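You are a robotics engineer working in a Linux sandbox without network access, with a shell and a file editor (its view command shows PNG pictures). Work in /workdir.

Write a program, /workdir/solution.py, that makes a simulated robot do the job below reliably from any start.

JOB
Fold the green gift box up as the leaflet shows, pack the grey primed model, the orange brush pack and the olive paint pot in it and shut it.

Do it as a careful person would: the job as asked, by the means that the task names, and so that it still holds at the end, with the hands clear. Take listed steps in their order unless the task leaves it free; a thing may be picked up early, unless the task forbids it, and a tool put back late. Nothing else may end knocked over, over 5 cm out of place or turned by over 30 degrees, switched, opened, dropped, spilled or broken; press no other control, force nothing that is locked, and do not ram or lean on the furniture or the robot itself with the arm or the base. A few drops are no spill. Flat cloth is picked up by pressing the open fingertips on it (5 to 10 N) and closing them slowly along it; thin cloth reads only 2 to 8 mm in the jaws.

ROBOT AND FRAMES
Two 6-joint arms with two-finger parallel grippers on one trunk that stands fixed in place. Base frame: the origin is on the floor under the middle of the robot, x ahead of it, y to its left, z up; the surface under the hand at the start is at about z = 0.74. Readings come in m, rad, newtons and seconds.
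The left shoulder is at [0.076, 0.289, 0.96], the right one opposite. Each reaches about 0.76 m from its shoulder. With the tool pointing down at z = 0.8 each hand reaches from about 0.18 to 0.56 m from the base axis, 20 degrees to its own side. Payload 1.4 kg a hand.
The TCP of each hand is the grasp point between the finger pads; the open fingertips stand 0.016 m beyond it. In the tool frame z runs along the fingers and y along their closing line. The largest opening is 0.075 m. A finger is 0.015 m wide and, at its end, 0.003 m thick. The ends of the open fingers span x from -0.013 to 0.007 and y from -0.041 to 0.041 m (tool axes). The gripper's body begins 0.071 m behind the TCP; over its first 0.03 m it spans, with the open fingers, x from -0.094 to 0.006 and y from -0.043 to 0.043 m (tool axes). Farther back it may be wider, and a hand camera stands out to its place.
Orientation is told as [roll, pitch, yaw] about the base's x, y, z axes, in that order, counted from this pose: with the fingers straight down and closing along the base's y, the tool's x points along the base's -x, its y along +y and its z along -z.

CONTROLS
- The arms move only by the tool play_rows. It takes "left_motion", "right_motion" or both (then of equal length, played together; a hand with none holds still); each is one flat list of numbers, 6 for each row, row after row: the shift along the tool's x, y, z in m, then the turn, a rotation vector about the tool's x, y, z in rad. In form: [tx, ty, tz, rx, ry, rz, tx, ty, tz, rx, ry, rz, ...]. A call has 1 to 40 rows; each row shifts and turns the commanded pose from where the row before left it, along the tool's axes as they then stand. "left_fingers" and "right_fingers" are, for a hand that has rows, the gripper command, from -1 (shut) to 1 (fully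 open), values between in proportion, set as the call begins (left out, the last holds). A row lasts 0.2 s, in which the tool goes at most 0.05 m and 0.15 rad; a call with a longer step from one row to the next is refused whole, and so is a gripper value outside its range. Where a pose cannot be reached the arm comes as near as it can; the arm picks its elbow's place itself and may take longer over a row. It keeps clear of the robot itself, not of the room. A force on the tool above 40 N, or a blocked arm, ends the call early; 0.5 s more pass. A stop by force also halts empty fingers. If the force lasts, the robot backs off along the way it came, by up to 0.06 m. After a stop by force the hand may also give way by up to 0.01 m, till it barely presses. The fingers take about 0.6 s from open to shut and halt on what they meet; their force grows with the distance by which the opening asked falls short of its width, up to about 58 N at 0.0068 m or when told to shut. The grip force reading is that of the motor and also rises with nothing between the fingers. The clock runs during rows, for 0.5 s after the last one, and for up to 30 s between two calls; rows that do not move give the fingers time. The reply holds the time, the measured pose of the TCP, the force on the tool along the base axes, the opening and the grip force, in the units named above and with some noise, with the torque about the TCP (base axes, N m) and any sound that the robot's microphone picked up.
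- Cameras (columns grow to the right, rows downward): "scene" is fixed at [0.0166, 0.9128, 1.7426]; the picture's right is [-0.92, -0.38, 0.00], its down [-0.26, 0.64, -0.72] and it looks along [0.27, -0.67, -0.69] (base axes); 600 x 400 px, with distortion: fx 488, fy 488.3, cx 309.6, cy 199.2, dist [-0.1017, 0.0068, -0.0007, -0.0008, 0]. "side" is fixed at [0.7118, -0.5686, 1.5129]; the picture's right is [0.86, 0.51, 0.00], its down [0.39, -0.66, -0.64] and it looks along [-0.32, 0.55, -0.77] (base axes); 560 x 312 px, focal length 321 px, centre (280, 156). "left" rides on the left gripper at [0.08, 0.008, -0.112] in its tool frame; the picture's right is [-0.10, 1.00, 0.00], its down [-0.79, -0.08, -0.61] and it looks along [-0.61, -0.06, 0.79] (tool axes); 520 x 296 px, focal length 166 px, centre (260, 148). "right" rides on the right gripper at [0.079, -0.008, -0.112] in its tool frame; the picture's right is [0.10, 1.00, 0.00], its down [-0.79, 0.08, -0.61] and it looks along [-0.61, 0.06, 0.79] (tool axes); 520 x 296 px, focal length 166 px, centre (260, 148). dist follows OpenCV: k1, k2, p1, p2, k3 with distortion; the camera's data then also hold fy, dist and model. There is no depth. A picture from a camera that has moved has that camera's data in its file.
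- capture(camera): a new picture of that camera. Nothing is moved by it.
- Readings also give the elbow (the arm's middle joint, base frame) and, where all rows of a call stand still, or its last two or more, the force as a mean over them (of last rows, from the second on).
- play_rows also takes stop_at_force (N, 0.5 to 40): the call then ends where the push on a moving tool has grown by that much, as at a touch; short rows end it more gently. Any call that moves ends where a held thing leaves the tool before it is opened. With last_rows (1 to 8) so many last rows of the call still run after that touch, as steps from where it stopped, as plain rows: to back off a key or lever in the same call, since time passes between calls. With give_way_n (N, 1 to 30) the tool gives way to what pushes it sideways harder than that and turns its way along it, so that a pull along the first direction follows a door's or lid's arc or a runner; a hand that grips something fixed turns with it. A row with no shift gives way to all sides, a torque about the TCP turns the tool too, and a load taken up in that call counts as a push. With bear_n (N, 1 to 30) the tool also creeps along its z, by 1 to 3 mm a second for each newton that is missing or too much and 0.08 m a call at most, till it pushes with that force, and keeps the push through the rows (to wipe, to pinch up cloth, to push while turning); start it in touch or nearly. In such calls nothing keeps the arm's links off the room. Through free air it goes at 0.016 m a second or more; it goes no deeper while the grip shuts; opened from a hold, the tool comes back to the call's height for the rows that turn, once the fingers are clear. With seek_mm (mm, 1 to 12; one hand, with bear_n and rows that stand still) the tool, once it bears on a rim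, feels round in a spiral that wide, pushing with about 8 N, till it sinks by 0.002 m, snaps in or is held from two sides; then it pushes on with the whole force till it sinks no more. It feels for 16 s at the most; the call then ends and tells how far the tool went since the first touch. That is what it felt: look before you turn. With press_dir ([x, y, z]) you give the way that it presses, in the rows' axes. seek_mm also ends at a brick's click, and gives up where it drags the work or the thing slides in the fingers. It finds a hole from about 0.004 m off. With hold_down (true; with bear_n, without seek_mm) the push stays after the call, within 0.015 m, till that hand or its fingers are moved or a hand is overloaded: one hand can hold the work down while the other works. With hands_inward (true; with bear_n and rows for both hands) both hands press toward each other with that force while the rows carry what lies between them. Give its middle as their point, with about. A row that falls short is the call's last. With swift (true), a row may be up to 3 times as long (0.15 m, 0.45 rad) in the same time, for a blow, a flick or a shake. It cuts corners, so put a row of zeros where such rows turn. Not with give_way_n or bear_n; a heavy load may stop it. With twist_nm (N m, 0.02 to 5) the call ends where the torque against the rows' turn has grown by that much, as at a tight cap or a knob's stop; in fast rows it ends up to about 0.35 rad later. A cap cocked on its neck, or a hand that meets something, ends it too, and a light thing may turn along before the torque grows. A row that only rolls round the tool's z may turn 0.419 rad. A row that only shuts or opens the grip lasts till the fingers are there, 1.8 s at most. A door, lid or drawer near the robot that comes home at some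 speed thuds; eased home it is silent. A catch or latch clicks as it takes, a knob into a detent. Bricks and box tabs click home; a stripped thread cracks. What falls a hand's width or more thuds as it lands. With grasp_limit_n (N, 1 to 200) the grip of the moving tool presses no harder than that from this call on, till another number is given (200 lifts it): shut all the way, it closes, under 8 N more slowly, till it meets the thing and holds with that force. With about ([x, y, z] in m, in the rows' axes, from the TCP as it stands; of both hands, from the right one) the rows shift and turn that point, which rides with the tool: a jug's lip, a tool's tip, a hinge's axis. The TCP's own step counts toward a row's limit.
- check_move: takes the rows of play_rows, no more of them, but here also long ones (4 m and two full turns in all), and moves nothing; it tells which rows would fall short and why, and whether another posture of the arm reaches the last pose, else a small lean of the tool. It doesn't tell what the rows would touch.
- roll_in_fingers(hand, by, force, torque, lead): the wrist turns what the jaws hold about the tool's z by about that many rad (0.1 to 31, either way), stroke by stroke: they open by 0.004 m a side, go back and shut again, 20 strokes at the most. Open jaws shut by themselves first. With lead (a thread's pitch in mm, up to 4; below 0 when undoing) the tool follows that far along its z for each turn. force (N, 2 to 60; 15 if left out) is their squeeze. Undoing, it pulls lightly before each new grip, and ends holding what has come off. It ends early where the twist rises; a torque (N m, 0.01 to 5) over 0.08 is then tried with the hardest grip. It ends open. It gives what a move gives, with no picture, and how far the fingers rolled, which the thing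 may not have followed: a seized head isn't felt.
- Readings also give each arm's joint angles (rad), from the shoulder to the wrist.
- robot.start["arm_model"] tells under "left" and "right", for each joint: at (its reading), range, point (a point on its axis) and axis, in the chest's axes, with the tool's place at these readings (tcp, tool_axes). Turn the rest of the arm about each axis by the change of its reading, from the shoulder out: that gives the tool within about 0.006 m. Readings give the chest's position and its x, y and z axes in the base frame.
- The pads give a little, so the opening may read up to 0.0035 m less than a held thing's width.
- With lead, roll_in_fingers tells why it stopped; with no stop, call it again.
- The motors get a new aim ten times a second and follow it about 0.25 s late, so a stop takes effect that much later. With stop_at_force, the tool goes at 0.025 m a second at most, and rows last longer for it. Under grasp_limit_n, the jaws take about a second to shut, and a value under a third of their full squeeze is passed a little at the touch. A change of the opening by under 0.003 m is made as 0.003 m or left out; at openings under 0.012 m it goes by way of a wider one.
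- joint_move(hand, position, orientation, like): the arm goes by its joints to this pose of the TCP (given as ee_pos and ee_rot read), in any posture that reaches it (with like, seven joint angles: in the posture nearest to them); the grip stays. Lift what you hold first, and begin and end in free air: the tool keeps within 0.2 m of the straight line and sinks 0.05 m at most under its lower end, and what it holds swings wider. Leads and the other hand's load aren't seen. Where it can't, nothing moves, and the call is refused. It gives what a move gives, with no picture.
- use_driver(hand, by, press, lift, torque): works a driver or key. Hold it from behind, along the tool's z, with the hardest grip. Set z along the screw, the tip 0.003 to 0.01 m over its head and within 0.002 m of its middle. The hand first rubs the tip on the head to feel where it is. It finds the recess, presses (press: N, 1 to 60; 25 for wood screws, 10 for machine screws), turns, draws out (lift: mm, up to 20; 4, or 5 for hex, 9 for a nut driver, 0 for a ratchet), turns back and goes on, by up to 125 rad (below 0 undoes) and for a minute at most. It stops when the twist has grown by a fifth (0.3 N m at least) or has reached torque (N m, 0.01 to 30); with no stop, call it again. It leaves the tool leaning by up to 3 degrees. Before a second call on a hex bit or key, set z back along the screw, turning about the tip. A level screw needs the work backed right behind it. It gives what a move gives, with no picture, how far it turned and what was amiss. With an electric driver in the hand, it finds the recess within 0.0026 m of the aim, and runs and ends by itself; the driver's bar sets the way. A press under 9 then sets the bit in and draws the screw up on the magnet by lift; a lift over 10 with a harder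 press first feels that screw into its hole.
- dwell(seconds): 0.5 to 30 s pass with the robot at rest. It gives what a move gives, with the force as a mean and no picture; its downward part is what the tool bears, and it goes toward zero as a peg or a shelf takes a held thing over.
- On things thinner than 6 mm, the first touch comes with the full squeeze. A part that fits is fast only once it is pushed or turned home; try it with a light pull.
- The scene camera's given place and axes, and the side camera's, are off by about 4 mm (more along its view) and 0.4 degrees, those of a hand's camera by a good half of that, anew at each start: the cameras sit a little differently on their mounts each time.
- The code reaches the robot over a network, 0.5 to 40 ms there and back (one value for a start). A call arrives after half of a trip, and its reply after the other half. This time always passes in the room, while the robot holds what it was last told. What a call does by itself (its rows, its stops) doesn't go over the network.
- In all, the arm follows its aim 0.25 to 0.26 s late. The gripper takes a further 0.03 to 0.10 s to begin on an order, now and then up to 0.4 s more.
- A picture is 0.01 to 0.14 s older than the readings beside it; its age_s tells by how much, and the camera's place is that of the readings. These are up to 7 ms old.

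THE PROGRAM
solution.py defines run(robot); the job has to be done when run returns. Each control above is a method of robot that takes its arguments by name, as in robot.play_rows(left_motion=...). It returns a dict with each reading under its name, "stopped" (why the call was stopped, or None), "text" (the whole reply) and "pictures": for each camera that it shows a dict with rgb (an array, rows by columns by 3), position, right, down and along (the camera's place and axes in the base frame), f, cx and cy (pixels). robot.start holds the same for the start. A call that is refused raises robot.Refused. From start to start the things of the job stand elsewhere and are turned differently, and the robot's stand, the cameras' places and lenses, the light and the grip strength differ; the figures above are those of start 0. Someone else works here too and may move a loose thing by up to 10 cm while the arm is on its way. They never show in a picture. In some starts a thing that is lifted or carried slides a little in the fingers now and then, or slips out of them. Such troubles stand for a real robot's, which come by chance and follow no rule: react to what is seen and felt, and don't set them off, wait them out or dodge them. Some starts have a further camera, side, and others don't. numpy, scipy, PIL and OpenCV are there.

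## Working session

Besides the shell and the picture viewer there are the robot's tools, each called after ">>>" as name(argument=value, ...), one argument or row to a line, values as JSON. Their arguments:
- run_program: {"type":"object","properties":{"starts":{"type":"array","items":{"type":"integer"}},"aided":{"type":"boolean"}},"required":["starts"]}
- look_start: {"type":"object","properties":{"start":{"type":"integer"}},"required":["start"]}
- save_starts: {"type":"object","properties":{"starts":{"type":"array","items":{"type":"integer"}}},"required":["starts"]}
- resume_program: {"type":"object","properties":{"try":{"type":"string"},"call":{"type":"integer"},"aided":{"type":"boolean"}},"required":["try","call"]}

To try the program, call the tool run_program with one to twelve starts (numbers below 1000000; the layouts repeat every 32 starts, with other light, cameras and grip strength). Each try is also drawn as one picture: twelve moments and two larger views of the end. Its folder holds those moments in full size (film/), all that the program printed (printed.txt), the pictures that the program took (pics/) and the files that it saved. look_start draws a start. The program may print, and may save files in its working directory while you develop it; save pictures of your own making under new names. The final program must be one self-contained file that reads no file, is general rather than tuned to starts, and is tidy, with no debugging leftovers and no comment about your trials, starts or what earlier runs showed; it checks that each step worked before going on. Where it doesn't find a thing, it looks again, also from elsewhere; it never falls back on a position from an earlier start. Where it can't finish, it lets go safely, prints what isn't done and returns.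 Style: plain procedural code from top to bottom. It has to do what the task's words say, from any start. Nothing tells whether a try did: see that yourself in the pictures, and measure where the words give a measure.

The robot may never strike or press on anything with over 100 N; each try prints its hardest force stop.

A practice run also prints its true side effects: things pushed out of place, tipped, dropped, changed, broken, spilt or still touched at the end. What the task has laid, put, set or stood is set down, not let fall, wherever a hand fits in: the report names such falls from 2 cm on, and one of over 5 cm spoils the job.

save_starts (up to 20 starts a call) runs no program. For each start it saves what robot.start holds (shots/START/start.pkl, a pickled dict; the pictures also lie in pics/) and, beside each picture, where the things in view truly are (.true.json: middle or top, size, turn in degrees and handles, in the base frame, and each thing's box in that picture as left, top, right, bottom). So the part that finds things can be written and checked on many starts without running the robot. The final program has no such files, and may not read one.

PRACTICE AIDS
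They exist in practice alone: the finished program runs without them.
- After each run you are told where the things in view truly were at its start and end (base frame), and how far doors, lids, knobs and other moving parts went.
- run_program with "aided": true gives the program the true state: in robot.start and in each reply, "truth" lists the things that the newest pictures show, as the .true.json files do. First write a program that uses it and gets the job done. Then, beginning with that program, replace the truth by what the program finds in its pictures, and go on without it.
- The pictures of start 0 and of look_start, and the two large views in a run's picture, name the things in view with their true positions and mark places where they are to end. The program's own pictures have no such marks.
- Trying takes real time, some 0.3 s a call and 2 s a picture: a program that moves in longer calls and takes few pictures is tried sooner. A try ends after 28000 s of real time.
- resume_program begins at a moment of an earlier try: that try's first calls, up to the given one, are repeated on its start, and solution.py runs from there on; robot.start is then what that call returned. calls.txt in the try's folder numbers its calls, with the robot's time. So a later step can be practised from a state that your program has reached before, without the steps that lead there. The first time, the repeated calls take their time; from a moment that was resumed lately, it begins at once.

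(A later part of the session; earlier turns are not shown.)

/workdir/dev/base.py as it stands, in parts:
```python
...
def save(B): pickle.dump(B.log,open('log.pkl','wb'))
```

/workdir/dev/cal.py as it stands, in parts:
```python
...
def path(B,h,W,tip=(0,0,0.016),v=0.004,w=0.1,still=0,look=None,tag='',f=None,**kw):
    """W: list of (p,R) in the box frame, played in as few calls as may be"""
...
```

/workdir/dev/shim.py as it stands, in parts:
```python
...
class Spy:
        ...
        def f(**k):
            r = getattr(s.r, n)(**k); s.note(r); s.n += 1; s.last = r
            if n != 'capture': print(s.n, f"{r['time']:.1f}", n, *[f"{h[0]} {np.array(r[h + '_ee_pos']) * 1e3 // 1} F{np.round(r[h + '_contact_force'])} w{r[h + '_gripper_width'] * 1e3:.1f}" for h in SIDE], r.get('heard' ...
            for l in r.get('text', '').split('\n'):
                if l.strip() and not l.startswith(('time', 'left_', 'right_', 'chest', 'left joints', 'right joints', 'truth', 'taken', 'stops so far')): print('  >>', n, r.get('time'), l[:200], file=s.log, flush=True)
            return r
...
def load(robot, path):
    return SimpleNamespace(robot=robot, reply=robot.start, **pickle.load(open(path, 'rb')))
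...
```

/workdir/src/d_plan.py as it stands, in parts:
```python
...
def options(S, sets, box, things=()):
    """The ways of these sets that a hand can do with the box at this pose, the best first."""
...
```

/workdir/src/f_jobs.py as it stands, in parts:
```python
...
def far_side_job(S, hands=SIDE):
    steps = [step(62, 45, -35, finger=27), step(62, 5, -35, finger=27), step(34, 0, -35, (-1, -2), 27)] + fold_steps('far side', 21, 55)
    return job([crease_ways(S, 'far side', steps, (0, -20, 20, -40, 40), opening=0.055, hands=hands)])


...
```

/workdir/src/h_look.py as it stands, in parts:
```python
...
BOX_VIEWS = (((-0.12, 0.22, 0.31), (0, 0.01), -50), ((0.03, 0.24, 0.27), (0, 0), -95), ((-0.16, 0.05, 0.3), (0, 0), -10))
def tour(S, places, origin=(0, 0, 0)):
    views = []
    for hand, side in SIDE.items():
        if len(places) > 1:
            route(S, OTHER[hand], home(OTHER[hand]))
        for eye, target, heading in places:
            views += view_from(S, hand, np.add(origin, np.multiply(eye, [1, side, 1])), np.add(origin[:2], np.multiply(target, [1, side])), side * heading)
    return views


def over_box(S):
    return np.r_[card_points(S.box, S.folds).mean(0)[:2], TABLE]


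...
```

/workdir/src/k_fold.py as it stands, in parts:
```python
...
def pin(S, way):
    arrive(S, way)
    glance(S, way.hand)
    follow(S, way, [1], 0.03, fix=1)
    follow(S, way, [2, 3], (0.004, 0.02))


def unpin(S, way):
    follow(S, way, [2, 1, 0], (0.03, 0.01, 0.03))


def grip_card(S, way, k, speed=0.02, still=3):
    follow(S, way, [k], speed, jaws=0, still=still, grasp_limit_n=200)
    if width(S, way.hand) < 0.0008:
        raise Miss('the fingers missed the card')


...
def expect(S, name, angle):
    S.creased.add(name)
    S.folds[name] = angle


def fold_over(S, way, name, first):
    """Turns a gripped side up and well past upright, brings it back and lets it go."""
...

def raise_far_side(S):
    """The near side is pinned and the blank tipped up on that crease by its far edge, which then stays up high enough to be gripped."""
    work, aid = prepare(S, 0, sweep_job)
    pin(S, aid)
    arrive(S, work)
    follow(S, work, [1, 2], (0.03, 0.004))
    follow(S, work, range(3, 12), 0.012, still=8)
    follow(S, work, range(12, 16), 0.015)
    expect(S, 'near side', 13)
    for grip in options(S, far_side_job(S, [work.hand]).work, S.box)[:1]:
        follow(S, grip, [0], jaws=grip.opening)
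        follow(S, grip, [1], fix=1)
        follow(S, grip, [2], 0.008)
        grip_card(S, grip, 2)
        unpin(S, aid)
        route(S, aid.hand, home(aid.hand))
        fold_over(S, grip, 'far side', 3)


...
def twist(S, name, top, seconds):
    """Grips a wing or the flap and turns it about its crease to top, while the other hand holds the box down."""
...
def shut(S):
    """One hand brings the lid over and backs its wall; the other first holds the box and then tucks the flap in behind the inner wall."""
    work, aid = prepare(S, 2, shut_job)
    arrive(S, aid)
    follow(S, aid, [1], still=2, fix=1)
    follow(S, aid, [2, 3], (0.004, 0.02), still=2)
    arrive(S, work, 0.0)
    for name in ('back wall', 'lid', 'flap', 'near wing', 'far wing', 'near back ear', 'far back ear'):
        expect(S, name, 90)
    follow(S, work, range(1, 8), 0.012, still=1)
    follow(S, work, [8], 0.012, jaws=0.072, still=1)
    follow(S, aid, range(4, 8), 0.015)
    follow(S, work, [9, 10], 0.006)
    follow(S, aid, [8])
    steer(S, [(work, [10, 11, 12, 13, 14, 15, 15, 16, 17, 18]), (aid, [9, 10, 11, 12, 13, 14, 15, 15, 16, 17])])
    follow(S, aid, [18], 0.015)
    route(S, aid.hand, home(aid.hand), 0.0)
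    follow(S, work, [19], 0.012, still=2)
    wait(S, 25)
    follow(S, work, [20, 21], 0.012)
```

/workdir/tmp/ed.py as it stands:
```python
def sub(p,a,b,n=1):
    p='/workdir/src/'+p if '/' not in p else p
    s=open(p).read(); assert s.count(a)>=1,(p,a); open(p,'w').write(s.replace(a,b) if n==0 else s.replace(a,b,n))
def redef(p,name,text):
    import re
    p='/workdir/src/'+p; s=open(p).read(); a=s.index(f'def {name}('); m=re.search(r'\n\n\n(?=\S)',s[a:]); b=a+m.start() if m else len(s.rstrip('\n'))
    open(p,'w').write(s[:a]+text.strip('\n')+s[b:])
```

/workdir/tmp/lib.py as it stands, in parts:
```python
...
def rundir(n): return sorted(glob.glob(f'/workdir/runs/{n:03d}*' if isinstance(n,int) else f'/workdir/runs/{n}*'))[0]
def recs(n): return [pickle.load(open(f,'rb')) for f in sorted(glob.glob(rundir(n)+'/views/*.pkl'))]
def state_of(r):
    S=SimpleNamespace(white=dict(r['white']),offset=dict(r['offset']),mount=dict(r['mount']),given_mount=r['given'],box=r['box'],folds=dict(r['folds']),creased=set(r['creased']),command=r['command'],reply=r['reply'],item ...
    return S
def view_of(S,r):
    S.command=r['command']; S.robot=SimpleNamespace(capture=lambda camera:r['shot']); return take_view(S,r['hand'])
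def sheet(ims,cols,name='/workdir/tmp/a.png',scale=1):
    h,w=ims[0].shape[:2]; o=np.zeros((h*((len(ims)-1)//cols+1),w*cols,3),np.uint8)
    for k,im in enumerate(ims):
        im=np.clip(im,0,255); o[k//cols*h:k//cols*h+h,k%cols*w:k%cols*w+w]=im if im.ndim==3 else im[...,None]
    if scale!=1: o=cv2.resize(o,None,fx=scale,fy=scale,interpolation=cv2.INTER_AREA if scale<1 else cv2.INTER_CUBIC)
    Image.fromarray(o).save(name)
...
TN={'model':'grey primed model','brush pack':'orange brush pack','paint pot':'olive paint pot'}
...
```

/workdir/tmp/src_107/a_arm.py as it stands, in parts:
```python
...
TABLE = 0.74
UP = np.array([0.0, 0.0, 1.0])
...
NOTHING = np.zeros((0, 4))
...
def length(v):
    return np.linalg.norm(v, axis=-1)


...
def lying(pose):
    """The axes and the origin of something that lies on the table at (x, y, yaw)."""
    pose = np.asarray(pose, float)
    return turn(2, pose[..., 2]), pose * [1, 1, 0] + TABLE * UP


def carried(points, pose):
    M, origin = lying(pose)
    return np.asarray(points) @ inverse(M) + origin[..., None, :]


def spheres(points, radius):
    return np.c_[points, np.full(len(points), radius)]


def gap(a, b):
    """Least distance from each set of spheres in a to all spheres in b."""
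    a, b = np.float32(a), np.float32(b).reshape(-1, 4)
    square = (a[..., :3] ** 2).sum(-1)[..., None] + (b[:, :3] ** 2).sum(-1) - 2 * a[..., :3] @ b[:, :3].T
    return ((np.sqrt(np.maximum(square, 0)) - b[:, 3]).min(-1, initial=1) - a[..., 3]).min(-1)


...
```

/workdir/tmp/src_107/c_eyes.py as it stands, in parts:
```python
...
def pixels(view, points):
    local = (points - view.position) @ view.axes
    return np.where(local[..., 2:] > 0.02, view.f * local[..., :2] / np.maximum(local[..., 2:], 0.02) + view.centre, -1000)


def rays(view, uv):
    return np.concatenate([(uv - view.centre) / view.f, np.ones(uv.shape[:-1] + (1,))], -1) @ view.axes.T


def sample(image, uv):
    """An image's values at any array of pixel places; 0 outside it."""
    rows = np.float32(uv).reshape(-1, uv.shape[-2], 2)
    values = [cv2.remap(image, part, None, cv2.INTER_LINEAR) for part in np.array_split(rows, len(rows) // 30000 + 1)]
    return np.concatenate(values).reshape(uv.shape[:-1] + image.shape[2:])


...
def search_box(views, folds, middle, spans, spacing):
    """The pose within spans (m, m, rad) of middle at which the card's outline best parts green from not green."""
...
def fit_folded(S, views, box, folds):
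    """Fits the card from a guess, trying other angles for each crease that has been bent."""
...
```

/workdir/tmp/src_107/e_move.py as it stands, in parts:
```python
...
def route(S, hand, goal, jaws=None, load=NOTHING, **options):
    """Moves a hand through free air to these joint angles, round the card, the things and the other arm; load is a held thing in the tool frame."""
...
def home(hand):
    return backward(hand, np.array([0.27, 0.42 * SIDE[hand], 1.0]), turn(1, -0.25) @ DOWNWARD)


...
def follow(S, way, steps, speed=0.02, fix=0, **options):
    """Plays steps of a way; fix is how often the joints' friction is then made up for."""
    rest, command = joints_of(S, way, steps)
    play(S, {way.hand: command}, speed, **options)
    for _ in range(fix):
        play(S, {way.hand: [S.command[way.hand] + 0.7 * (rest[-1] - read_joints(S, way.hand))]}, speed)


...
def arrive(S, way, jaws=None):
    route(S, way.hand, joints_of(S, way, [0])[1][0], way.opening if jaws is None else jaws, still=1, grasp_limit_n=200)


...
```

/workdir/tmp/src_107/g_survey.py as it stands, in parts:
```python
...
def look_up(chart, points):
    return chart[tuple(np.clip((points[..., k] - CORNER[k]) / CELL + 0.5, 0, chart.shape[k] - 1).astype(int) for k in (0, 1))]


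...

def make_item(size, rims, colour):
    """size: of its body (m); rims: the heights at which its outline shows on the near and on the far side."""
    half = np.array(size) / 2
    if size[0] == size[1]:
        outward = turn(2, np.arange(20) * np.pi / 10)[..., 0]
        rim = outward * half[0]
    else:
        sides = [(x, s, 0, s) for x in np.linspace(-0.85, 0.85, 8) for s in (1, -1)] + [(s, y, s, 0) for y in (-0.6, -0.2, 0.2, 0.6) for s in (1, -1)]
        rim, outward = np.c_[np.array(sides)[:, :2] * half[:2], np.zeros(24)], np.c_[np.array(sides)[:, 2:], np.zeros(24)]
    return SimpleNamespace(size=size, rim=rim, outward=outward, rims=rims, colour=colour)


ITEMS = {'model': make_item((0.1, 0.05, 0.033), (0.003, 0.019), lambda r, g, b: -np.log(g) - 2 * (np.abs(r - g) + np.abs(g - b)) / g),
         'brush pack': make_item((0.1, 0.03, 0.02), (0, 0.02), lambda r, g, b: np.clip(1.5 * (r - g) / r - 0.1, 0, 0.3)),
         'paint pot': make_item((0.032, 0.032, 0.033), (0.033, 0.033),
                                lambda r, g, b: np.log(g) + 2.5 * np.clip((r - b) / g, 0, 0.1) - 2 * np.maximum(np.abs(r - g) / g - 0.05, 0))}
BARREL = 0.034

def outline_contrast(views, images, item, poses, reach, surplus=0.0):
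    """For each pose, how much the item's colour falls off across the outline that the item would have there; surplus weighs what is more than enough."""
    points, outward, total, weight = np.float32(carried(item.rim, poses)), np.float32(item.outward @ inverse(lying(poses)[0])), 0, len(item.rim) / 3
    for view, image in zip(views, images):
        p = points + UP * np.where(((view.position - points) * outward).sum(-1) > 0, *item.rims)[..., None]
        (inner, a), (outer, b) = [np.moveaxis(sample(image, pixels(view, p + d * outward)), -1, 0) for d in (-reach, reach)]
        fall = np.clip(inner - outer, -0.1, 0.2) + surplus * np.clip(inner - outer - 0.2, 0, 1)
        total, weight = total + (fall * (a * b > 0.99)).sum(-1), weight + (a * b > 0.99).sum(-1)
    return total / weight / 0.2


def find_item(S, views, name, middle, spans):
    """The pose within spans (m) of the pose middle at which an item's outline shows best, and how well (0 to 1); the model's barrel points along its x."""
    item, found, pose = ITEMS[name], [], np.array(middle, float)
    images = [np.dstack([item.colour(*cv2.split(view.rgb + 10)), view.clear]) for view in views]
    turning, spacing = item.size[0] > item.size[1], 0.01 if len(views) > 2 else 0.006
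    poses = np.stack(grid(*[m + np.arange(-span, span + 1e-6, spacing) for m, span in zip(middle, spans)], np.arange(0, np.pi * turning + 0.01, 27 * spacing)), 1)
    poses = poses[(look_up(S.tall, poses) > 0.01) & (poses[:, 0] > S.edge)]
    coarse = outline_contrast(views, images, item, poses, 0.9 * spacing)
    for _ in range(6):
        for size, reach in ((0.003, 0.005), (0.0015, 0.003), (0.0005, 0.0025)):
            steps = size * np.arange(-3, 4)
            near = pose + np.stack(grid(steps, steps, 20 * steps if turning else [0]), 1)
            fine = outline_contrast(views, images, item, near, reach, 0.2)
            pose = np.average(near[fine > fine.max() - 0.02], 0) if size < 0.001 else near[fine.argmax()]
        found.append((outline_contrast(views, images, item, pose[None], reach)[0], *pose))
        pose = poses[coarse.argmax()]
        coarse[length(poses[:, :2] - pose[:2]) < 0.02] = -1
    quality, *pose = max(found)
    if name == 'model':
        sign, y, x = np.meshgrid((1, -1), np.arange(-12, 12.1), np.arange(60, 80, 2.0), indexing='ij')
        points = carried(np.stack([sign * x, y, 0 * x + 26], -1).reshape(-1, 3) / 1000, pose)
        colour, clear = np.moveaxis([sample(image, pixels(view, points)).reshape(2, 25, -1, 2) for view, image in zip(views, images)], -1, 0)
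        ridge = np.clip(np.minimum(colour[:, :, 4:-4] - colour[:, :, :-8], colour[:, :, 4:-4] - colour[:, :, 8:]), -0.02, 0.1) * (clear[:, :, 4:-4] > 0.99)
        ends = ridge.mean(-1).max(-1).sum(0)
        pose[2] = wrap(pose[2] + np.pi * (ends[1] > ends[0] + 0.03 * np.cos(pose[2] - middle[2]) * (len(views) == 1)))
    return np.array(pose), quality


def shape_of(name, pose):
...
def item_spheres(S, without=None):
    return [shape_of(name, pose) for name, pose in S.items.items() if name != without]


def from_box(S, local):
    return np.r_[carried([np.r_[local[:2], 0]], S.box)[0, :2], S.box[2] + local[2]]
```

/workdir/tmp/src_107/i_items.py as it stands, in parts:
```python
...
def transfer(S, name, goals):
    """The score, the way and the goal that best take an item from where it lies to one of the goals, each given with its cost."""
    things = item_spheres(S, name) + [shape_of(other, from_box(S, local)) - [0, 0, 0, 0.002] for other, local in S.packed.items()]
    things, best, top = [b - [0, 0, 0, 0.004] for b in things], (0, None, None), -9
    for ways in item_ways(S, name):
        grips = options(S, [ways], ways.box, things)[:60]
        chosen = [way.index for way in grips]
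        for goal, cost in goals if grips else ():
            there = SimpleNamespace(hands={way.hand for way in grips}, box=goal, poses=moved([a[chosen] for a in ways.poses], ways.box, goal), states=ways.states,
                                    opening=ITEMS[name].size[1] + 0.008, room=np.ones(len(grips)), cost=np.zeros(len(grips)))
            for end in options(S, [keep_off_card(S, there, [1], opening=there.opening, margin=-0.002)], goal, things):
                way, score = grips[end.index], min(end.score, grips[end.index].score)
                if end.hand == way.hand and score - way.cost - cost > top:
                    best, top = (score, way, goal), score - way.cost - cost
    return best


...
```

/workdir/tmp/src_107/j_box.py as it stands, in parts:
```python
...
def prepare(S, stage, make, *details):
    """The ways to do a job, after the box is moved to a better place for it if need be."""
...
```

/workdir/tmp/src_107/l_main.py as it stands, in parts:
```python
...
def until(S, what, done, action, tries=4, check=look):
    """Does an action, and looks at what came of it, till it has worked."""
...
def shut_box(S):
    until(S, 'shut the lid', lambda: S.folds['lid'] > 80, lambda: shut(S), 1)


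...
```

```bash
cd /workdir; cat > tmp/t5.py <<'E'
exec(open('/workdir/tmp/lib.py').read())
name=sys.argv[1]; runs=sys.argv[2:] or ('088_start22','090_start22','092_start11','092_start2','092_start3')
rng=np.random.default_rng(0); TP=[];FP=[]
for n in runs:
    R=recs(n); S0=pickle.load(open(sorted(glob.glob(rundir(n)+'/stage*.pkl'),key=os.path.getmtime)[-1],'rb')); out=[]
    for r in R[10:]:
        t=r['truth'].get(TN[name]); S=state_of(r); S.tall=S0['tall']; S.edge=S0['edge']
        if not t or r['reply'][r['hand']+'_gripper_width']>0.012 and length(np.array(t['centre'])-r['reply'][r['hand']+'_ee_pos'])<0.03: continue
        v=view_of(S,r); c=np.array(t['centre'])+[0,0.009,0]; uv=pixels(v,c[None]); d=length(c-v.position)
        if sample(v.clear,uv+np.array([[0,0],[9,9],[-9,9],[0,-9]])).min()>0.99 and d<0.3:
            p,q=find_item(S,[v],name,np.r_[c[:2]+rng.normal(0,0.03,2),0],(0.11,0.11)); e=length(p[:2]-c[:2])
            out.append(f"{r['reply']['time']:.0f}:{q:.2f}/{e*1e3:.0f}"); (TP if e<0.03 else FP).append(q)
        elif rng.random()<0.2:
            m=v.position+rays(v,np.array([260.,90]))*(TABLE-v.position[2])/rays(v,np.array([260.,90]))[2]
            if m[0]<0.6 and abs(m[1])<0.5 and m[0]>S.edge:
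                p,q=find_item(S,[v],name,np.r_[m[:2],0],(0.11,0.11))
                if length(p[:2]-c[:2])>0.04: FP.append(q)
    print(n,*out[:14])
print('TP',np.sort(TP).round(2)[:12],len(TP),'FP',np.sort(FP).round(2)[::-1][:12],len(FP))
E
export OMP_NUM_THREADS=1 OPENBLAS_NUM_THREADS=1; time python3 tmp/t5.py 'paint pot'
cat > tmp/e.py <<'E'
exec(open('/workdir/tmp/ed.py').read())
sub('g_survey.py','''def make_item(size, rims, colour):
    """size: of its body (m); rims: the heights at which its outline shows on the near and on the far side."""''','''def make_item(size, rims, colour, band=None):
    """size: of its body (m); rims: the heights at which its outline shows on the near and on the far side; band: that of a dark line round it."""''')
sub('g_survey.py','rims=rims, colour=colour)','rims=rims, colour=colour, band=band)')
sub('g_survey.py','np.abs(r - g) / g - 0.05, 0))}','np.abs(r - g) / g - 0.05, 0), 0.0245)}')
sub('g_survey.py','''        p = points + UP * np.where(((view.position - points) * outward).sum(-1) > 0, *item.rims)[..., None]
''','''        facing = ((view.position - points) * outward).sum(-1) / length(view.position - points)
        p = points + UP * np.where(facing > 0, *item.rims)[..., None]
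''')
sub('g_survey.py','''(a * b > 0.99).sum(-1)
    return''','''(a * b > 0.99).sum(-1)
        if item.band and reach < 0.0052:
            (above, a), (line, _), (below, b) = [np.moveaxis(sample(image, pixels(view, points + (item.band + d) * UP)), -1, 0) for d in (0.007, 0, -0.006)]
            shown = 2 * (a * b > 0.99) * (facing > 0.3)
            total, weight = total + (np.clip(np.minimum(above, below) - line, -0.1, 0.2) * shown).sum(-1), weight + shown.sum(-1)
    return''')
E
python3 tmp/e.py; python3 tmp/t5.py 'paint pot'
```

```text
088_start22 142:0.66/19 145:0.75/20 147:0.75/20
090_start22 1310:0.75/21 1392:0.51/20
092_start11 99:0.75/5 101:0.75/4 118:0.75/9 1201:0.75/14 1203:0.75/14 1264:0.75/14 1265:0.75/14
092_start2 67:0.75/16 100:0.75/16 102:0.75/15 122:0.75/13
092_start3 48:0.74/3 96:0.61/5 560:0.68/7 1154:0.75/7 1156:0.75/7 1185:0.41/2
TP [0.41 0.51 0.61 0.66 0.68 0.74 0.75 0.75 0.75 0.75 0.75 0.75] 22 FP [0.63 0.59 0.56 0.55 0.53 0.52 0.52 0.51 0.51 0.51 0.5  0.5 ] 89
088_start22 142:0.76/19 145:0.75/20 147:0.78/20
090_start22 1310:0.81/21 1392:0.51/20
092_start11 99:0.78/4 101:0.78/4 118:0.78/9 1201:0.81/15 1203:0.83/14 1264:0.77/14 1265:0.75/14
092_start2 67:0.84/16 100:0.75/16 102:0.77/15 122:0.78/13
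092_start3 48:0.78/3 96:0.74/4 560:0.78/7 1154:0.82/7 1156:0.83/7 1185:0.58/5
TP [0.51 0.58 0.74 0.75 0.75 0.75 0.76 0.77 0.77 0.78 0.78 0.78] 22 FP [0.69 0.58 0.56 0.55 0.51 0.51 0.5  0.5  0.48 0.47 0.47 0.47] 89
real	0m10.935s
user	0m10.370s
sys	0m0.387s
```

```bash
cd /workdir; export OMP_NUM_THREADS=1 OPENBLAS_NUM_THREADS=1; python3 - <<'E'
s=open('/workdir/tmp/t5.py').read()
s=s.replace("if length(p[:2]-c[:2])>0.04: FP.append(q)","if length(p[:2]-c[:2])>0.04: FP.append(q); IM.append((q,crop(v,p,q)))")
s=s.replace("(TP if e<0.03 else FP).append(q)","(TP if e<0.03 else FP).append(q); (IT if e<0.03 else IM).append((q,crop(v,p,q)))")
s=s.replace("rng=np","""def crop(v,p,q):
    u,w=pixels(v,lying(p)[1][None]+0.02*UP)[0]; k=length(lying(p)[1]-v.position)/(0.1 if name=='paint pot' else 0.18); im=cv2.warpAffine(np.clip(v.rgb,0,255),np.array([[k,0,70-u*k],[0,k,70-w*k]]),(140,140),flags=cv2.INTER_CUBIC).clip(0,255).astype(np.uint8)
    it=ITEMS[name]
    for a,b in pixels(v,carried(it.rim,p)+it.rims[1]*UP): cv2.circle(im,(int((a-u)*k+70),int((b-w)*k+70)),1,(255,0,255),-1)
    return cv2.putText(im,f'{q:.2f}',(2,14),0,0.5,(255,255,0))
IM=[];IT=[]
rng=np""")
s+="sheet([i for q,i in sorted(IM,key=lambda x:-x[0])[:10]+sorted(IT,key=lambda x:x[0])[:2]],6)\n"
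open('/workdir/tmp/t5.py','w').write(s)
E
python3 tmp/t5.py 'paint pot' | tail -1
```

```text
TP [0.51 0.58 0.74 0.75 0.75 0.75 0.76 0.77 0.77 0.78 0.78 0.78] 22 FP [0.69 0.58 0.56 0.55 0.51 0.51 0.5  0.5  0.48 0.47 0.47 0.47] 89
```

View /workdir/tmp/a.png

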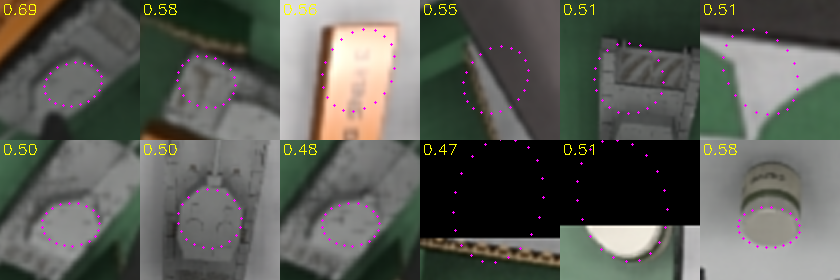

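```bash
cd /workdir; export OMP_NUM_THREADS=1 OPENBLAS_NUM_THREADS=1; python3 tmp/t5.py 'brush pack' | tail -1;  cp tmp/a.png tmp/b.png; python3 tmp/t5.py 'model' | tail -1; python3 -c "
from PIL import Image
a,b=Image.open('/workdir/tmp/a.png'),Image.open('/workdir/tmp/b.png'); o=Image.new('RGB',(840,560)); o.paste(a,(0,0)); o.paste(b,(0,280)); o.save('/workdir/tmp/a.png')"
```

```text
TP [0.56 0.58 0.58 0.64 0.67 0.68 0.69 0.7  0.7  0.7  0.71 0.71] 49 FP [0.41 0.22 0.16 0.15 0.14 0.1  0.09 0.08 0.05 0.05 0.05 0.04] 89
TP [0.56 0.56 0.56 0.57 0.57 0.58 0.59 0.59 0.6  0.6  0.61 0.61] 27 FP [0.62 0.56 0.55 0.54 0.52 0.52 0.51 0.5  0.5  0.49 0.49 0.49] 94
```

View /workdir/tmp/a.png

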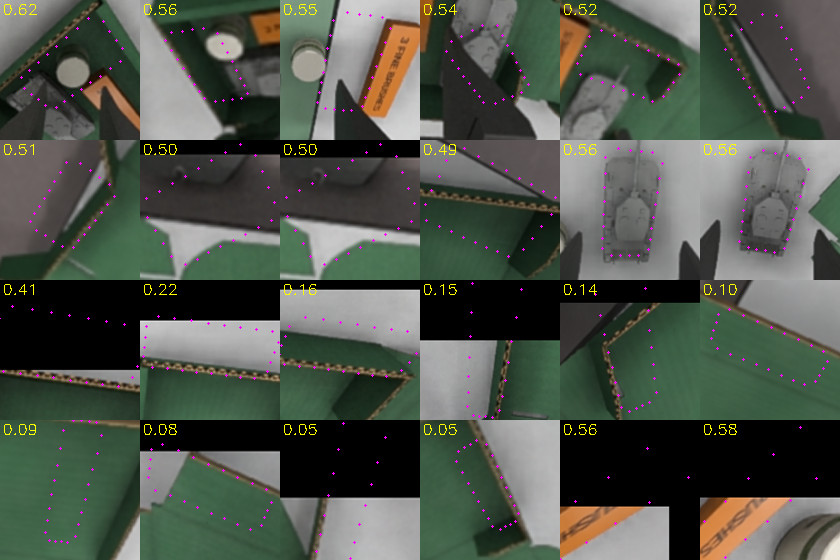

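```bash
cd /workdir; export OMP_NUM_THREADS=1 OPENBLAS_NUM_THREADS=1; cat > tmp/e.py <<'E'
exec(open('/workdir/tmp/ed.py').read())
sub('g_survey.py','''def make_item(size, rims, colour, band=None):
    """size: of its body (m); rims: the heights at which its outline shows on the near and on the far side; band: that of a dark line round it."""''','''def make_item(size, rims, colour, top, band=None):
    """size: of its body (m); rims: the heights at which its outline shows on the near and on the far side; band: that of a dark line round it.

    colour is higher on the item than beside it; top tells whether a pixel can be of the item's top."""''')
sub('g_survey.py','colour=colour, band','colour=colour, top=top, band')
s=open('/workdir/src/g_survey.py').read(); a=s.index("ITEMS = {"); b=s.index('BARREL =')
s=s[:a]+'''ITEMS = {'model': make_item((0.1, 0.05, 0.033), (0.003, 0.019), lambda r, g, b: -np.log(g) - 2 * (np.abs(r - g) + np.abs(g - b)) / g,
                            lambda r, g, b: (np.abs(r - g) + np.abs(g - b) < 0.1 * g + 4) & (g > 55) & (g < 185)),
         'brush pack': make_item((0.1, 0.03, 0.02), (0, 0.02), lambda r, g, b: np.clip(1.5 * (r - g) / r - 0.1, 0, 0.3), lambda r, g, b: r > 1.04 * b),
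         'paint pot': make_item((0.032, 0.032, 0.033), (0.033, 0.033),
                                lambda r, g, b: np.log(g) + 2.5 * np.clip((r - b) / g, 0, 0.1) - 2 * np.maximum(np.abs(r - g) / g - 0.05, 0),
                                lambda r, g, b: (np.abs(r - g) < 0.08 * g) & (g > 110) & (g - b < 0.16 * g), 0.0245)}
'''+s[b:]
open('/workdir/src/g_survey.py','w').write(s)
sub('g_survey.py','''def find_item(''','''def odd_share(views, item, pose):
    """How much of what is seen of an item's top at this pose has the wrong colour."""
    points = carried(np.r_[0.3 * item.rim, 0.7 * item.rim] + item.rims[1] * UP, pose)
    odd = np.concatenate([~item.top(*sample(view.rgb, uv).T)[sample(view.clear, uv) > 0.99] for view in views for uv in [pixels(view, points)]])
    return odd.sum() / max(len(odd), 1)


def find_item(''')
sub('g_survey.py','''    poses = poses[(look_up(S.tall, poses) > 0.01) & (poses[:, 0] > S.edge)]
''','''    free = gap(spheres(lying(poses)[1] + 0.01 * UP, 0.006)[:, None], np.concatenate([NOTHING, *item_spheres(S, name), *packed_spheres(S)])) > 0
    poses = poses[free & (look_up(S.tall, poses) > 0.01) & (poses[:, 0] > S.edge)]
    if not len(poses):
        return pose, 0
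''')
sub('g_survey.py','pose[None], reach)[0], *pose))','pose[None], reach)[0] - 0.5 * odd_share(views, item, pose), *pose))')
sub('g_survey.py','''def from_box(''','''def packed_spheres(S):
    return [shape_of(name, from_box(S, local)) for name, local in S.packed.items()]


def from_box(''')
sub('i_items.py','''[shape_of(other, from_box(S, local)) - [0, 0, 0, 0.002] for other, local in S.packed.items()]''','''[b - [0, 0, 0, 0.002] for b in packed_spheres(S)]''')
sub('/workdir/tmp/lib.py',"items={})","items={},packed={})")
E
python3 tmp/e.py;  for n in 'paint pot' 'brush pack' model; do python3 tmp/t5.py "$n" | tail -1; done
```

```text
TP [0.51 0.58 0.74 0.75 0.75 0.75 0.76 0.77 0.77 0.78 0.78 0.78] 22 FP [0.51 0.5  0.49 0.48 0.47 0.47 0.46 0.45 0.44 0.44 0.43 0.43] 89
TP [0.56 0.58 0.58 0.64 0.67 0.68 0.69 0.7  0.7  0.7  0.71 0.71] 49 FP [ 0.24  0.03  0.03  0.03  0.02  0.02  0.    0.    0.    0.    0.   -0.05] 88
TP [0.56 0.56 0.56 0.57 0.57 0.58 0.58 0.59 0.6  0.6  0.61 0.61] 27 FP [0.45 0.43 0.43 0.43 0.43 0.43 0.42 0.42 0.4  0.4  0.39 0.39] 91
```

```bash
cd /workdir; export OMP_NUM_THREADS=1 OPENBLAS_NUM_THREADS=1; cat > tmp/e.py <<'E'
exec(open('/workdir/tmp/ed.py').read())
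sub('h_look.py','''    views = []
    for places in BOX_VIEWS:
        views += tour(S, [places], over_box(S))
        fit = fit_folded(S, views, S.box, S.folds)
        if fit.found.sum() < 0.65 * fit.due.sum():
            other = fit_folded(S, views, search_box(views, S.folds, S.box, (0.12, 0.12, 0.7), 0.015), S.folds)
''','''    views, guesses = [], [S.folds]
    if S.folds['lid'] > 25:
        guesses += [{**S.folds, 'back wall': 90, 'lid': 90, 'flap': 88}, {**S.folds, 'back wall': 45, 'lid': 10}]
    for places in BOX_VIEWS:
        views += tour(S, [places], over_box(S))
        fit = max([fit_folded(S, views, S.box, folds) for folds in guesses], key=lambda f: f.merit)
        if fit.found.sum() < 0.65 * fit.due.sum():
            other = fit_folded(S, views, search_box(views, S.folds, S.box, (0.12, 0.12, 0.7), 0.015), S.folds)
''')
sub('k_fold.py','''    for name in ('back wall', 'lid', 'flap', 'near wing', 'far wing', 'near back ear', 'far back ear'):
        expect(S, name, 90)
    follow(S, work, range(1, 8)''','''    for name in ('back wall', 'lid'):
        expect(S, name, 54)
    follow(S, work, range(1, 8)''')
sub('l_main.py','''    until(S, 'shut the lid', lambda: S.folds['lid'] > 80, lambda: shut(S), 1)''','''    until(S, 'shut the lid', lambda: S.folds['back wall'] > 78 and S.folds['back wall'] + S.folds['lid'] > 170,
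          lambda: shut(S) if S.folds['flap'] > 45 else twist(S, 'flap', 120, 0), 6)''')
redef('k_fold.py','raise_far_side','''
def grip_side(S, way):
    follow(S, way, [1], fix=1)
    follow(S, way, [2], 0.008)
    grip_card(S, way, 2)


def raise_far_side(S):
    """The near side is pinned and the blank tipped up on that crease by its far edge, which then stays up high enough to be gripped."""
    if S.folds['far side'] > 12:
        way, = prepare(S, 0, far_side_job)
        arrive(S, way)
        grip_side(S, way)
        return fold_over(S, way, 'far side', 3)
    work, aid = prepare(S, 0, sweep_job)
    pin(S, aid)
    arrive(S, work)
    expect(S, 'far side', 10)
    expect(S, 'near side', 13)
    follow(S, work, [1, 2], (0.03, 0.004))
    follow(S, work, range(3, 12), 0.012, still=8)
    follow(S, work, range(12, 16), 0.015)
    for way in options(S, far_side_job(S, [work.hand]).work, S.box)[:1]:
        follow(S, way, [0], jaws=way.opening)
        grip_side(S, way)
        unpin(S, aid)
        route(S, aid.hand, home(aid.hand))
        return fold_over(S, way, 'far side', 3)
    unpin(S, aid)
''')
E
python3 tmp/e.py; ./mk.sh r1; cat dev/r1.py
```

```text
def run(robot): go(robot)
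```

>>> run_program(
  starts=[0,1,2,3,4,5,6,7,8,9],
  aided=true,
)

```text
start 0: the program ran to its end; ended at 1350 s after 626 calls; force stops 0; side effects: none; picture: runs/110_start0/film.png
truly, at the start (base frame, m): green gift box middle [0.437, 0.139, 0.741], turned -6.0 degrees; grey primed model middle [0.368, -0.155, 0.757], turned 150.0 degrees; green gift box inside top [0.437, 0.14, 0.743], turned -6.0 degrees; orange brush pack middle [0.527, -0.315, 0.75], turned -24.0 degrees; olive paint pot middle [0.549, -0.1, 0.756], turned -145.0 degrees; green gift box left front ear middle [0.312, 0.048, 0.741], turned to -0.0 degrees (shut 90.0, open 0.0); green gift box left side middle [0.322, 0.15, 0.741], turned to 0.0 degrees (shut 90.0, open 0.0); green gift box front wall middle [0.427, 0.038, 0.741], turned to -0.0 degrees (shut 90.0, open 0.0); green gift box wall top middle [0.424, 0.01, 0.741], turned to -0.0 degrees (shut 90.0, open 0.0); green gift box inner wall middle [0.422, -0.017, 0.741], turned to 0.0 degrees (shut 90.0, open 0.0); green gift box left back ear middle [0.332, 0.25, 0.741], turned to 0.0 degrees (shut 90.0, open 0.0); green gift box back wall middle [0.447, 0.239, 0.741], turned to -0.0 degrees (shut 90.0, open 0.0); green gift box right front ear middle [0.542, 0.025, 0.741], turned to -0.0 degrees (shut 90.0, open 0.0); green gift box right side middle [0.553, 0.127, 0.741], turned to 0.0 degrees (shut 90.0, open 0.0); green gift box left lid wing middle [0.352, 0.349, 0.741], turned to 0.0 degrees (shut 90.0, open 0.0); green gift box right back ear middle [0.563, 0.227, 0.741], turned to 0.0 degrees (shut 90.0, open 0.0)
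truly, at the end (base frame, m): green gift box middle [0.419, 0.037, 0.741], turned 17.0 degrees; grey primed model middle [0.416, 0.067, 0.76], turned 107.0 degrees; green gift box inside top [0.419, 0.039, 0.743], turned 17.0 degrees; orange brush pack middle [0.413, 0.004, 0.753], turned 17.0 degrees; olive paint pot middle [0.486, 0.031, 0.759], turned -127.0 degrees; blue box lid middle [0.486, -0.645, 0.757], turned -90.0 degrees; green gift box back wall middle [0.396, 0.111, 0.766], turned to 87.6 degrees (shut 90.0, open 0.0); green gift box left back ear middle [0.337, 0.089, 0.765], turned to 89.5 degrees (shut 90.0, open 0.0); green gift box right back ear middle [0.459, 0.126, 0.766], turned to 89.4 degrees (shut 90.0, open 0.0); green gift box left front ear middle [0.382, -0.051, 0.765], turned to 89.6 degrees (shut 90.0, open 0.0)
truly, parts that move: green gift box left front ear turns from 90 (shut) to 0 (open) degrees: -0 at the start, -74.5 to 131.5 on the way, 89.6 at the end; green gift box left side turns from 90 (shut) to 0 (open) degrees: 0 at the start, 0 to 161.3 on the way, 91.5 at the end; green gift box front wall turns from 90 (shut) to 0 (open) degrees: -0 at the start, -5.7 to 90.5 on the way, 89.5 at the end; green gift box wall top turns from 90 (shut) to 0 (open) degrees: -0 at the start, -0.2 to 97.7 on the way, 81.1 at the end; green gift box inner wall turns from 90 (shut) to 0 (open) degrees: 0 at the start, -4.2 to 109.4 on the way, 98 at the end; green gift box left back ear turns from 90 (shut) to 0 (open) degrees: 0 at the start, -74.9 to 149 on the way, 89.5 at the end; green gift box back wall turns from 90 (shut) to 0 (open) degrees: -0 at the start, -4.1 to 90.5 on the way, 87.6 at the end; green gift box right front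 ear turns from 90 (shut) to 0 (open) degrees: -0 at the start, -22.2 to 129.7 on the way, 89.6 at the end
done shut_box 626 box 0.421 0.037 17 off [ 1.7 -0.4  0. ] NB=86(90) FB=86(89) BW=88 LID=92(95) NW=90 FWi=92 FL=88(85)

start 1: the program ran to its end; ended at 993 s after 448 calls; force stops 0; side effects: gift right dust is still touched; gift left dust is still touched; picture: runs/110_start1/film.png
truly, at the start (base frame, m): green gift box middle [0.515, 0.249, 0.741], turned 12.0 degrees; grey primed model middle [0.428, -0.08, 0.757], turned -170.0 degrees; green gift box inside top [0.514, 0.25, 0.743], turned 12.0 degrees; orange brush pack middle [0.648, -0.198, 0.75], turned 149.0 degrees; olive paint pot middle [0.51, -0.099, 0.756], turned -142.0 degrees; green gift box left side middle [0.401, 0.224, 0.741], turned to 0.0 degrees (shut 90.0, open 0.0); green gift box left front ear middle [0.423, 0.124, 0.741], turned to -0.0 degrees (shut 90.0, open 0.0); blue box lid middle [0.486, -0.545, 0.757], turned -90.0 degrees; green gift box left back ear middle [0.38, 0.322, 0.741], turned to 0.0 degrees (shut 90.0, open 0.0); green gift box front wall middle [0.536, 0.15, 0.741], turned to -0.0 degrees (shut 90.0, open 0.0); green gift box wall top middle [0.542, 0.123, 0.741], turned to -0.0 degrees (shut 90.0, open 0.0); green gift box inner wall middle [0.548, 0.096, 0.741], turned to 0.0 degrees (shut 90.0, open 0.0); green gift box left lid wing middle [0.368, 0.422, 0.741], turned to 0.0 degrees (shut 90.0, open 0.0); green gift box back wall middle [0.493, 0.348, 0.741], turned to -0.0 degrees (shut 90.0, open 0.0); green gift box lid middle [0.472, 0.441, 0.741], turned to 0.0 degrees (shut 90.0, open 0.0); green gift box right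 side middle [0.628, 0.274, 0.741], turned to 0.0 degrees (shut 90.0, open 0.0)
truly, at the end (base frame, m): green gift box middle [0.213, 0.088, 0.703], turned -48.0 degrees; grey primed model middle [0.435, -0.298, 0.757], turned -177.0 degrees; green gift box inside top [0.214, 0.089, 0.705], turned -48.0 degrees; orange brush pack middle [0.535, -0.25, 0.75], turned 151.0 degrees; olive paint pot middle [0.352, -0.254, 0.756], turned -142.0 degrees; green gift box right lid wing middle [0.321, 0.124, 0.876], turned to -40.8 degrees (shut 90.0, open 0.0); green gift box lid flap middle [0.236, 0.215, 0.926], turned to -0.6 degrees (shut 90.0, open 0.0); green gift box lid middle [0.248, 0.185, 0.841], turned to 6.0 degrees (shut 90.0, open 0.0); green gift box right back ear middle [0.288, 0.096, 0.771], turned to 88.3 degrees (shut 90.0, open 0.0); green gift box right side middle [0.26, 0.024, 0.755], turned to 90.1 degrees (shut 90.0, open 0.0); green gift box back wall middle [0.259, 0.152, 0.751], turned to 56.2 degrees (shut 90.0, open 0.0); green gift box left lid wing middle [0.181, 0.26, 0.808], turned to -0.6 degrees (shut 90.0, open 0.0); green gift box left back ear middle [0.207, 0.185, 0.728], turned to 89.1 degrees (shut 90.0, open 0.0); green gift box right front ear middle [0.196, -0.008, 0.721], turned to 89.6 degrees (shut 90.0, open 0.0); green gift box wall top middle [0.145, 0.035, 0.722], turned to 79.2 degrees (shut 90.0, open 0.0); green gift box inner wall middle [0.158, 0.038, 0.703], turned to 99.8 degrees (shut 90.0, open 0.0)
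truly, parts that move: green gift box left side turns from 90 (shut) to 0 (open) degrees: 0 at the start, 0 to 161.3 on the way, 90.7 at the end; green gift box left front ear turns from 90 (shut) to 0 (open) degrees: -0 at the start, -74.6 to 129.6 on the way, 89.6 at the end; green gift box left back ear turns from 90 (shut) to 0 (open) degrees: 0 at the start, -75 to 150.1 on the way, 89.1 at the end; green gift box front wall turns from 90 (shut) to 0 (open) degrees: -0 at the start, -3.5 to 90.5 on the way, 89.5 at the end; green gift box wall top turns from 90 (shut) to 0 (open) degrees: -0 at the start, -0.8 to 95.6 on the way, 79.2 at the end; green gift box inner wall turns from 90 (shut) to 0 (open) degrees: 0 at the start, -3.7 to 109.7 on the way, 99.8 at the end; green gift box left lid wing turns from 90 (shut) to 0 (open) degrees: 0 at the start, -0.6 to 0.8 on the way, -0.6 at the end; green gift box back wall turns from 90 (shut) to 0 (open) degrees: -0 at the start, -1.6 to 84.7 on the way, 56.2 at the end
gave up fold_lid the box was lost from sight box 0.421 0.044 17 off [208.4 -44.3  65.2] NB=89 FB=88 BW=38(56) LID=-0(6) FWi=52(-41) FL=-2

start 2: the program ran to its end; ended at 1651 s after 765 calls; force stops 0; side effects: none; picture: runs/110_start2/film.png
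truly, at the start (base frame, m): green gift box middle [0.367, 0.29, 0.741], turned 172.0 degrees; grey primed model middle [0.499, -0.181, 0.757], turned -95.0 degrees; green gift box inside top [0.366, 0.288, 0.743], turned 172.0 degrees; orange brush pack middle [0.339, -0.095, 0.75], turned -73.0 degrees; olive paint pot middle [0.54, -0.107, 0.756], turned 118.0 degrees; green gift box back wall middle [0.353, 0.19, 0.741], turned to -0.0 degrees (shut 90.0, open 0.0); green gift box right back ear middle [0.238, 0.206, 0.741], turned to 0.0 degrees (shut 90.0, open 0.0); green gift box right side middle [0.252, 0.306, 0.741], turned to -0.0 degrees (shut 90.0, open 0.0); green gift box lid middle [0.34, 0.094, 0.741], turned to -0.0 degrees (shut 90.0, open 0.0); green gift box right lid wing middle [0.235, 0.106, 0.741], turned to 0.0 degrees (shut 90.0, open 0.0); green gift box left back ear middle [0.468, 0.174, 0.741], turned to 0.0 degrees (shut 90.0, open 0.0); green gift box front wall middle [0.38, 0.39, 0.741], turned to -0.0 degrees (shut 90.0, open 0.0); green gift box left side middle [0.482, 0.274, 0.741], turned to 0.0 degrees (shut 90.0, open 0.0); green gift box right front ear middle [0.266, 0.407, 0.741], turned to -0.0 degrees (shut 90.0, open 0.0); blue box lid middle [0.436, -0.545, 0.757], turned -90.0 degrees; green gift box wall top middle [0.384, 0.418, 0.741], turned to -0.0 degrees (shut 90.0, open 0.0)
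truly, at the end (base frame, m): green gift box middle [0.429, 0.014, 0.741], turned 10.0 degrees; grey primed model middle [0.429, 0.046, 0.76], turned -80.0 degrees; green gift box inside top [0.429, 0.016, 0.743], turned 10.0 degrees; orange brush pack middle [0.411, -0.02, 0.753], turned -171.0 degrees; olive paint pot middle [0.489, -0.002, 0.759], turned 148.0 degrees; blue box lid middle [0.436, -0.545, 0.757], turned -90.0 degrees; green gift box left back ear middle [0.354, 0.076, 0.766], turned to 89.4 degrees (shut 90.0, open 0.0); green gift box back wall middle [0.416, 0.091, 0.766], turned to 87.6 degrees (shut 90.0, open 0.0); green gift box left front ear middle [0.381, -0.069, 0.766], turned to 89.6 degrees (shut 90.0, open 0.0); green gift box right back ear middle [0.48, 0.098, 0.766], turned to 89.4 degrees (shut 90.0, open 0.0)
truly, parts that move: green gift box back wall turns from 90 (shut) to 0 (open) degrees: -0 at the start, -4.8 to 90.5 on the way, 87.6 at the end; green gift box right back ear turns from 90 (shut) to 0 (open) degrees: 0 at the start, -16.6 to 146.2 on the way, 89.4 at the end; green gift box right side turns from 90 (shut) to 0 (open) degrees: -0 at the start, -0 to 143.5 on the way, 89.6 at the end; green gift box lid turns from 90 (shut) to 0 (open) degrees: -0 at the start, -3.5 to 94.6 on the way, 94.6 at the end; green gift box right lid wing turns from 90 (shut) to 0 (open) degrees: 0 at the start, 0 to 151.3 on the way, 90.4 at the end; green gift box left back ear turns from 90 (shut) to 0 (open) degrees: 0 at the start, -75 to 150 on the way, 89.4 at the end; green gift box front wall turns from 90 (shut) to 0 (open) degrees: -0 at the start, -4.6 to 90.5 on the way, 89.6 at the end; green gift box left side turns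 from 90 (shut) to 0 (open) degrees: 0 at the start, 0 to 161.3 on the way, 89.9 at the end
done shut_box 765 box 0.416 0.022 11 off [-13.4   7.5   1.4] NB=100(89) FB=84(89) BW=88 LID=92 NW=82(90) FWi=93 FL=88(85)

start 3: the program ran to its end; ended at 831 s after 353 calls; force stops 0; side effects: none; picture: runs/110_start3/film.png
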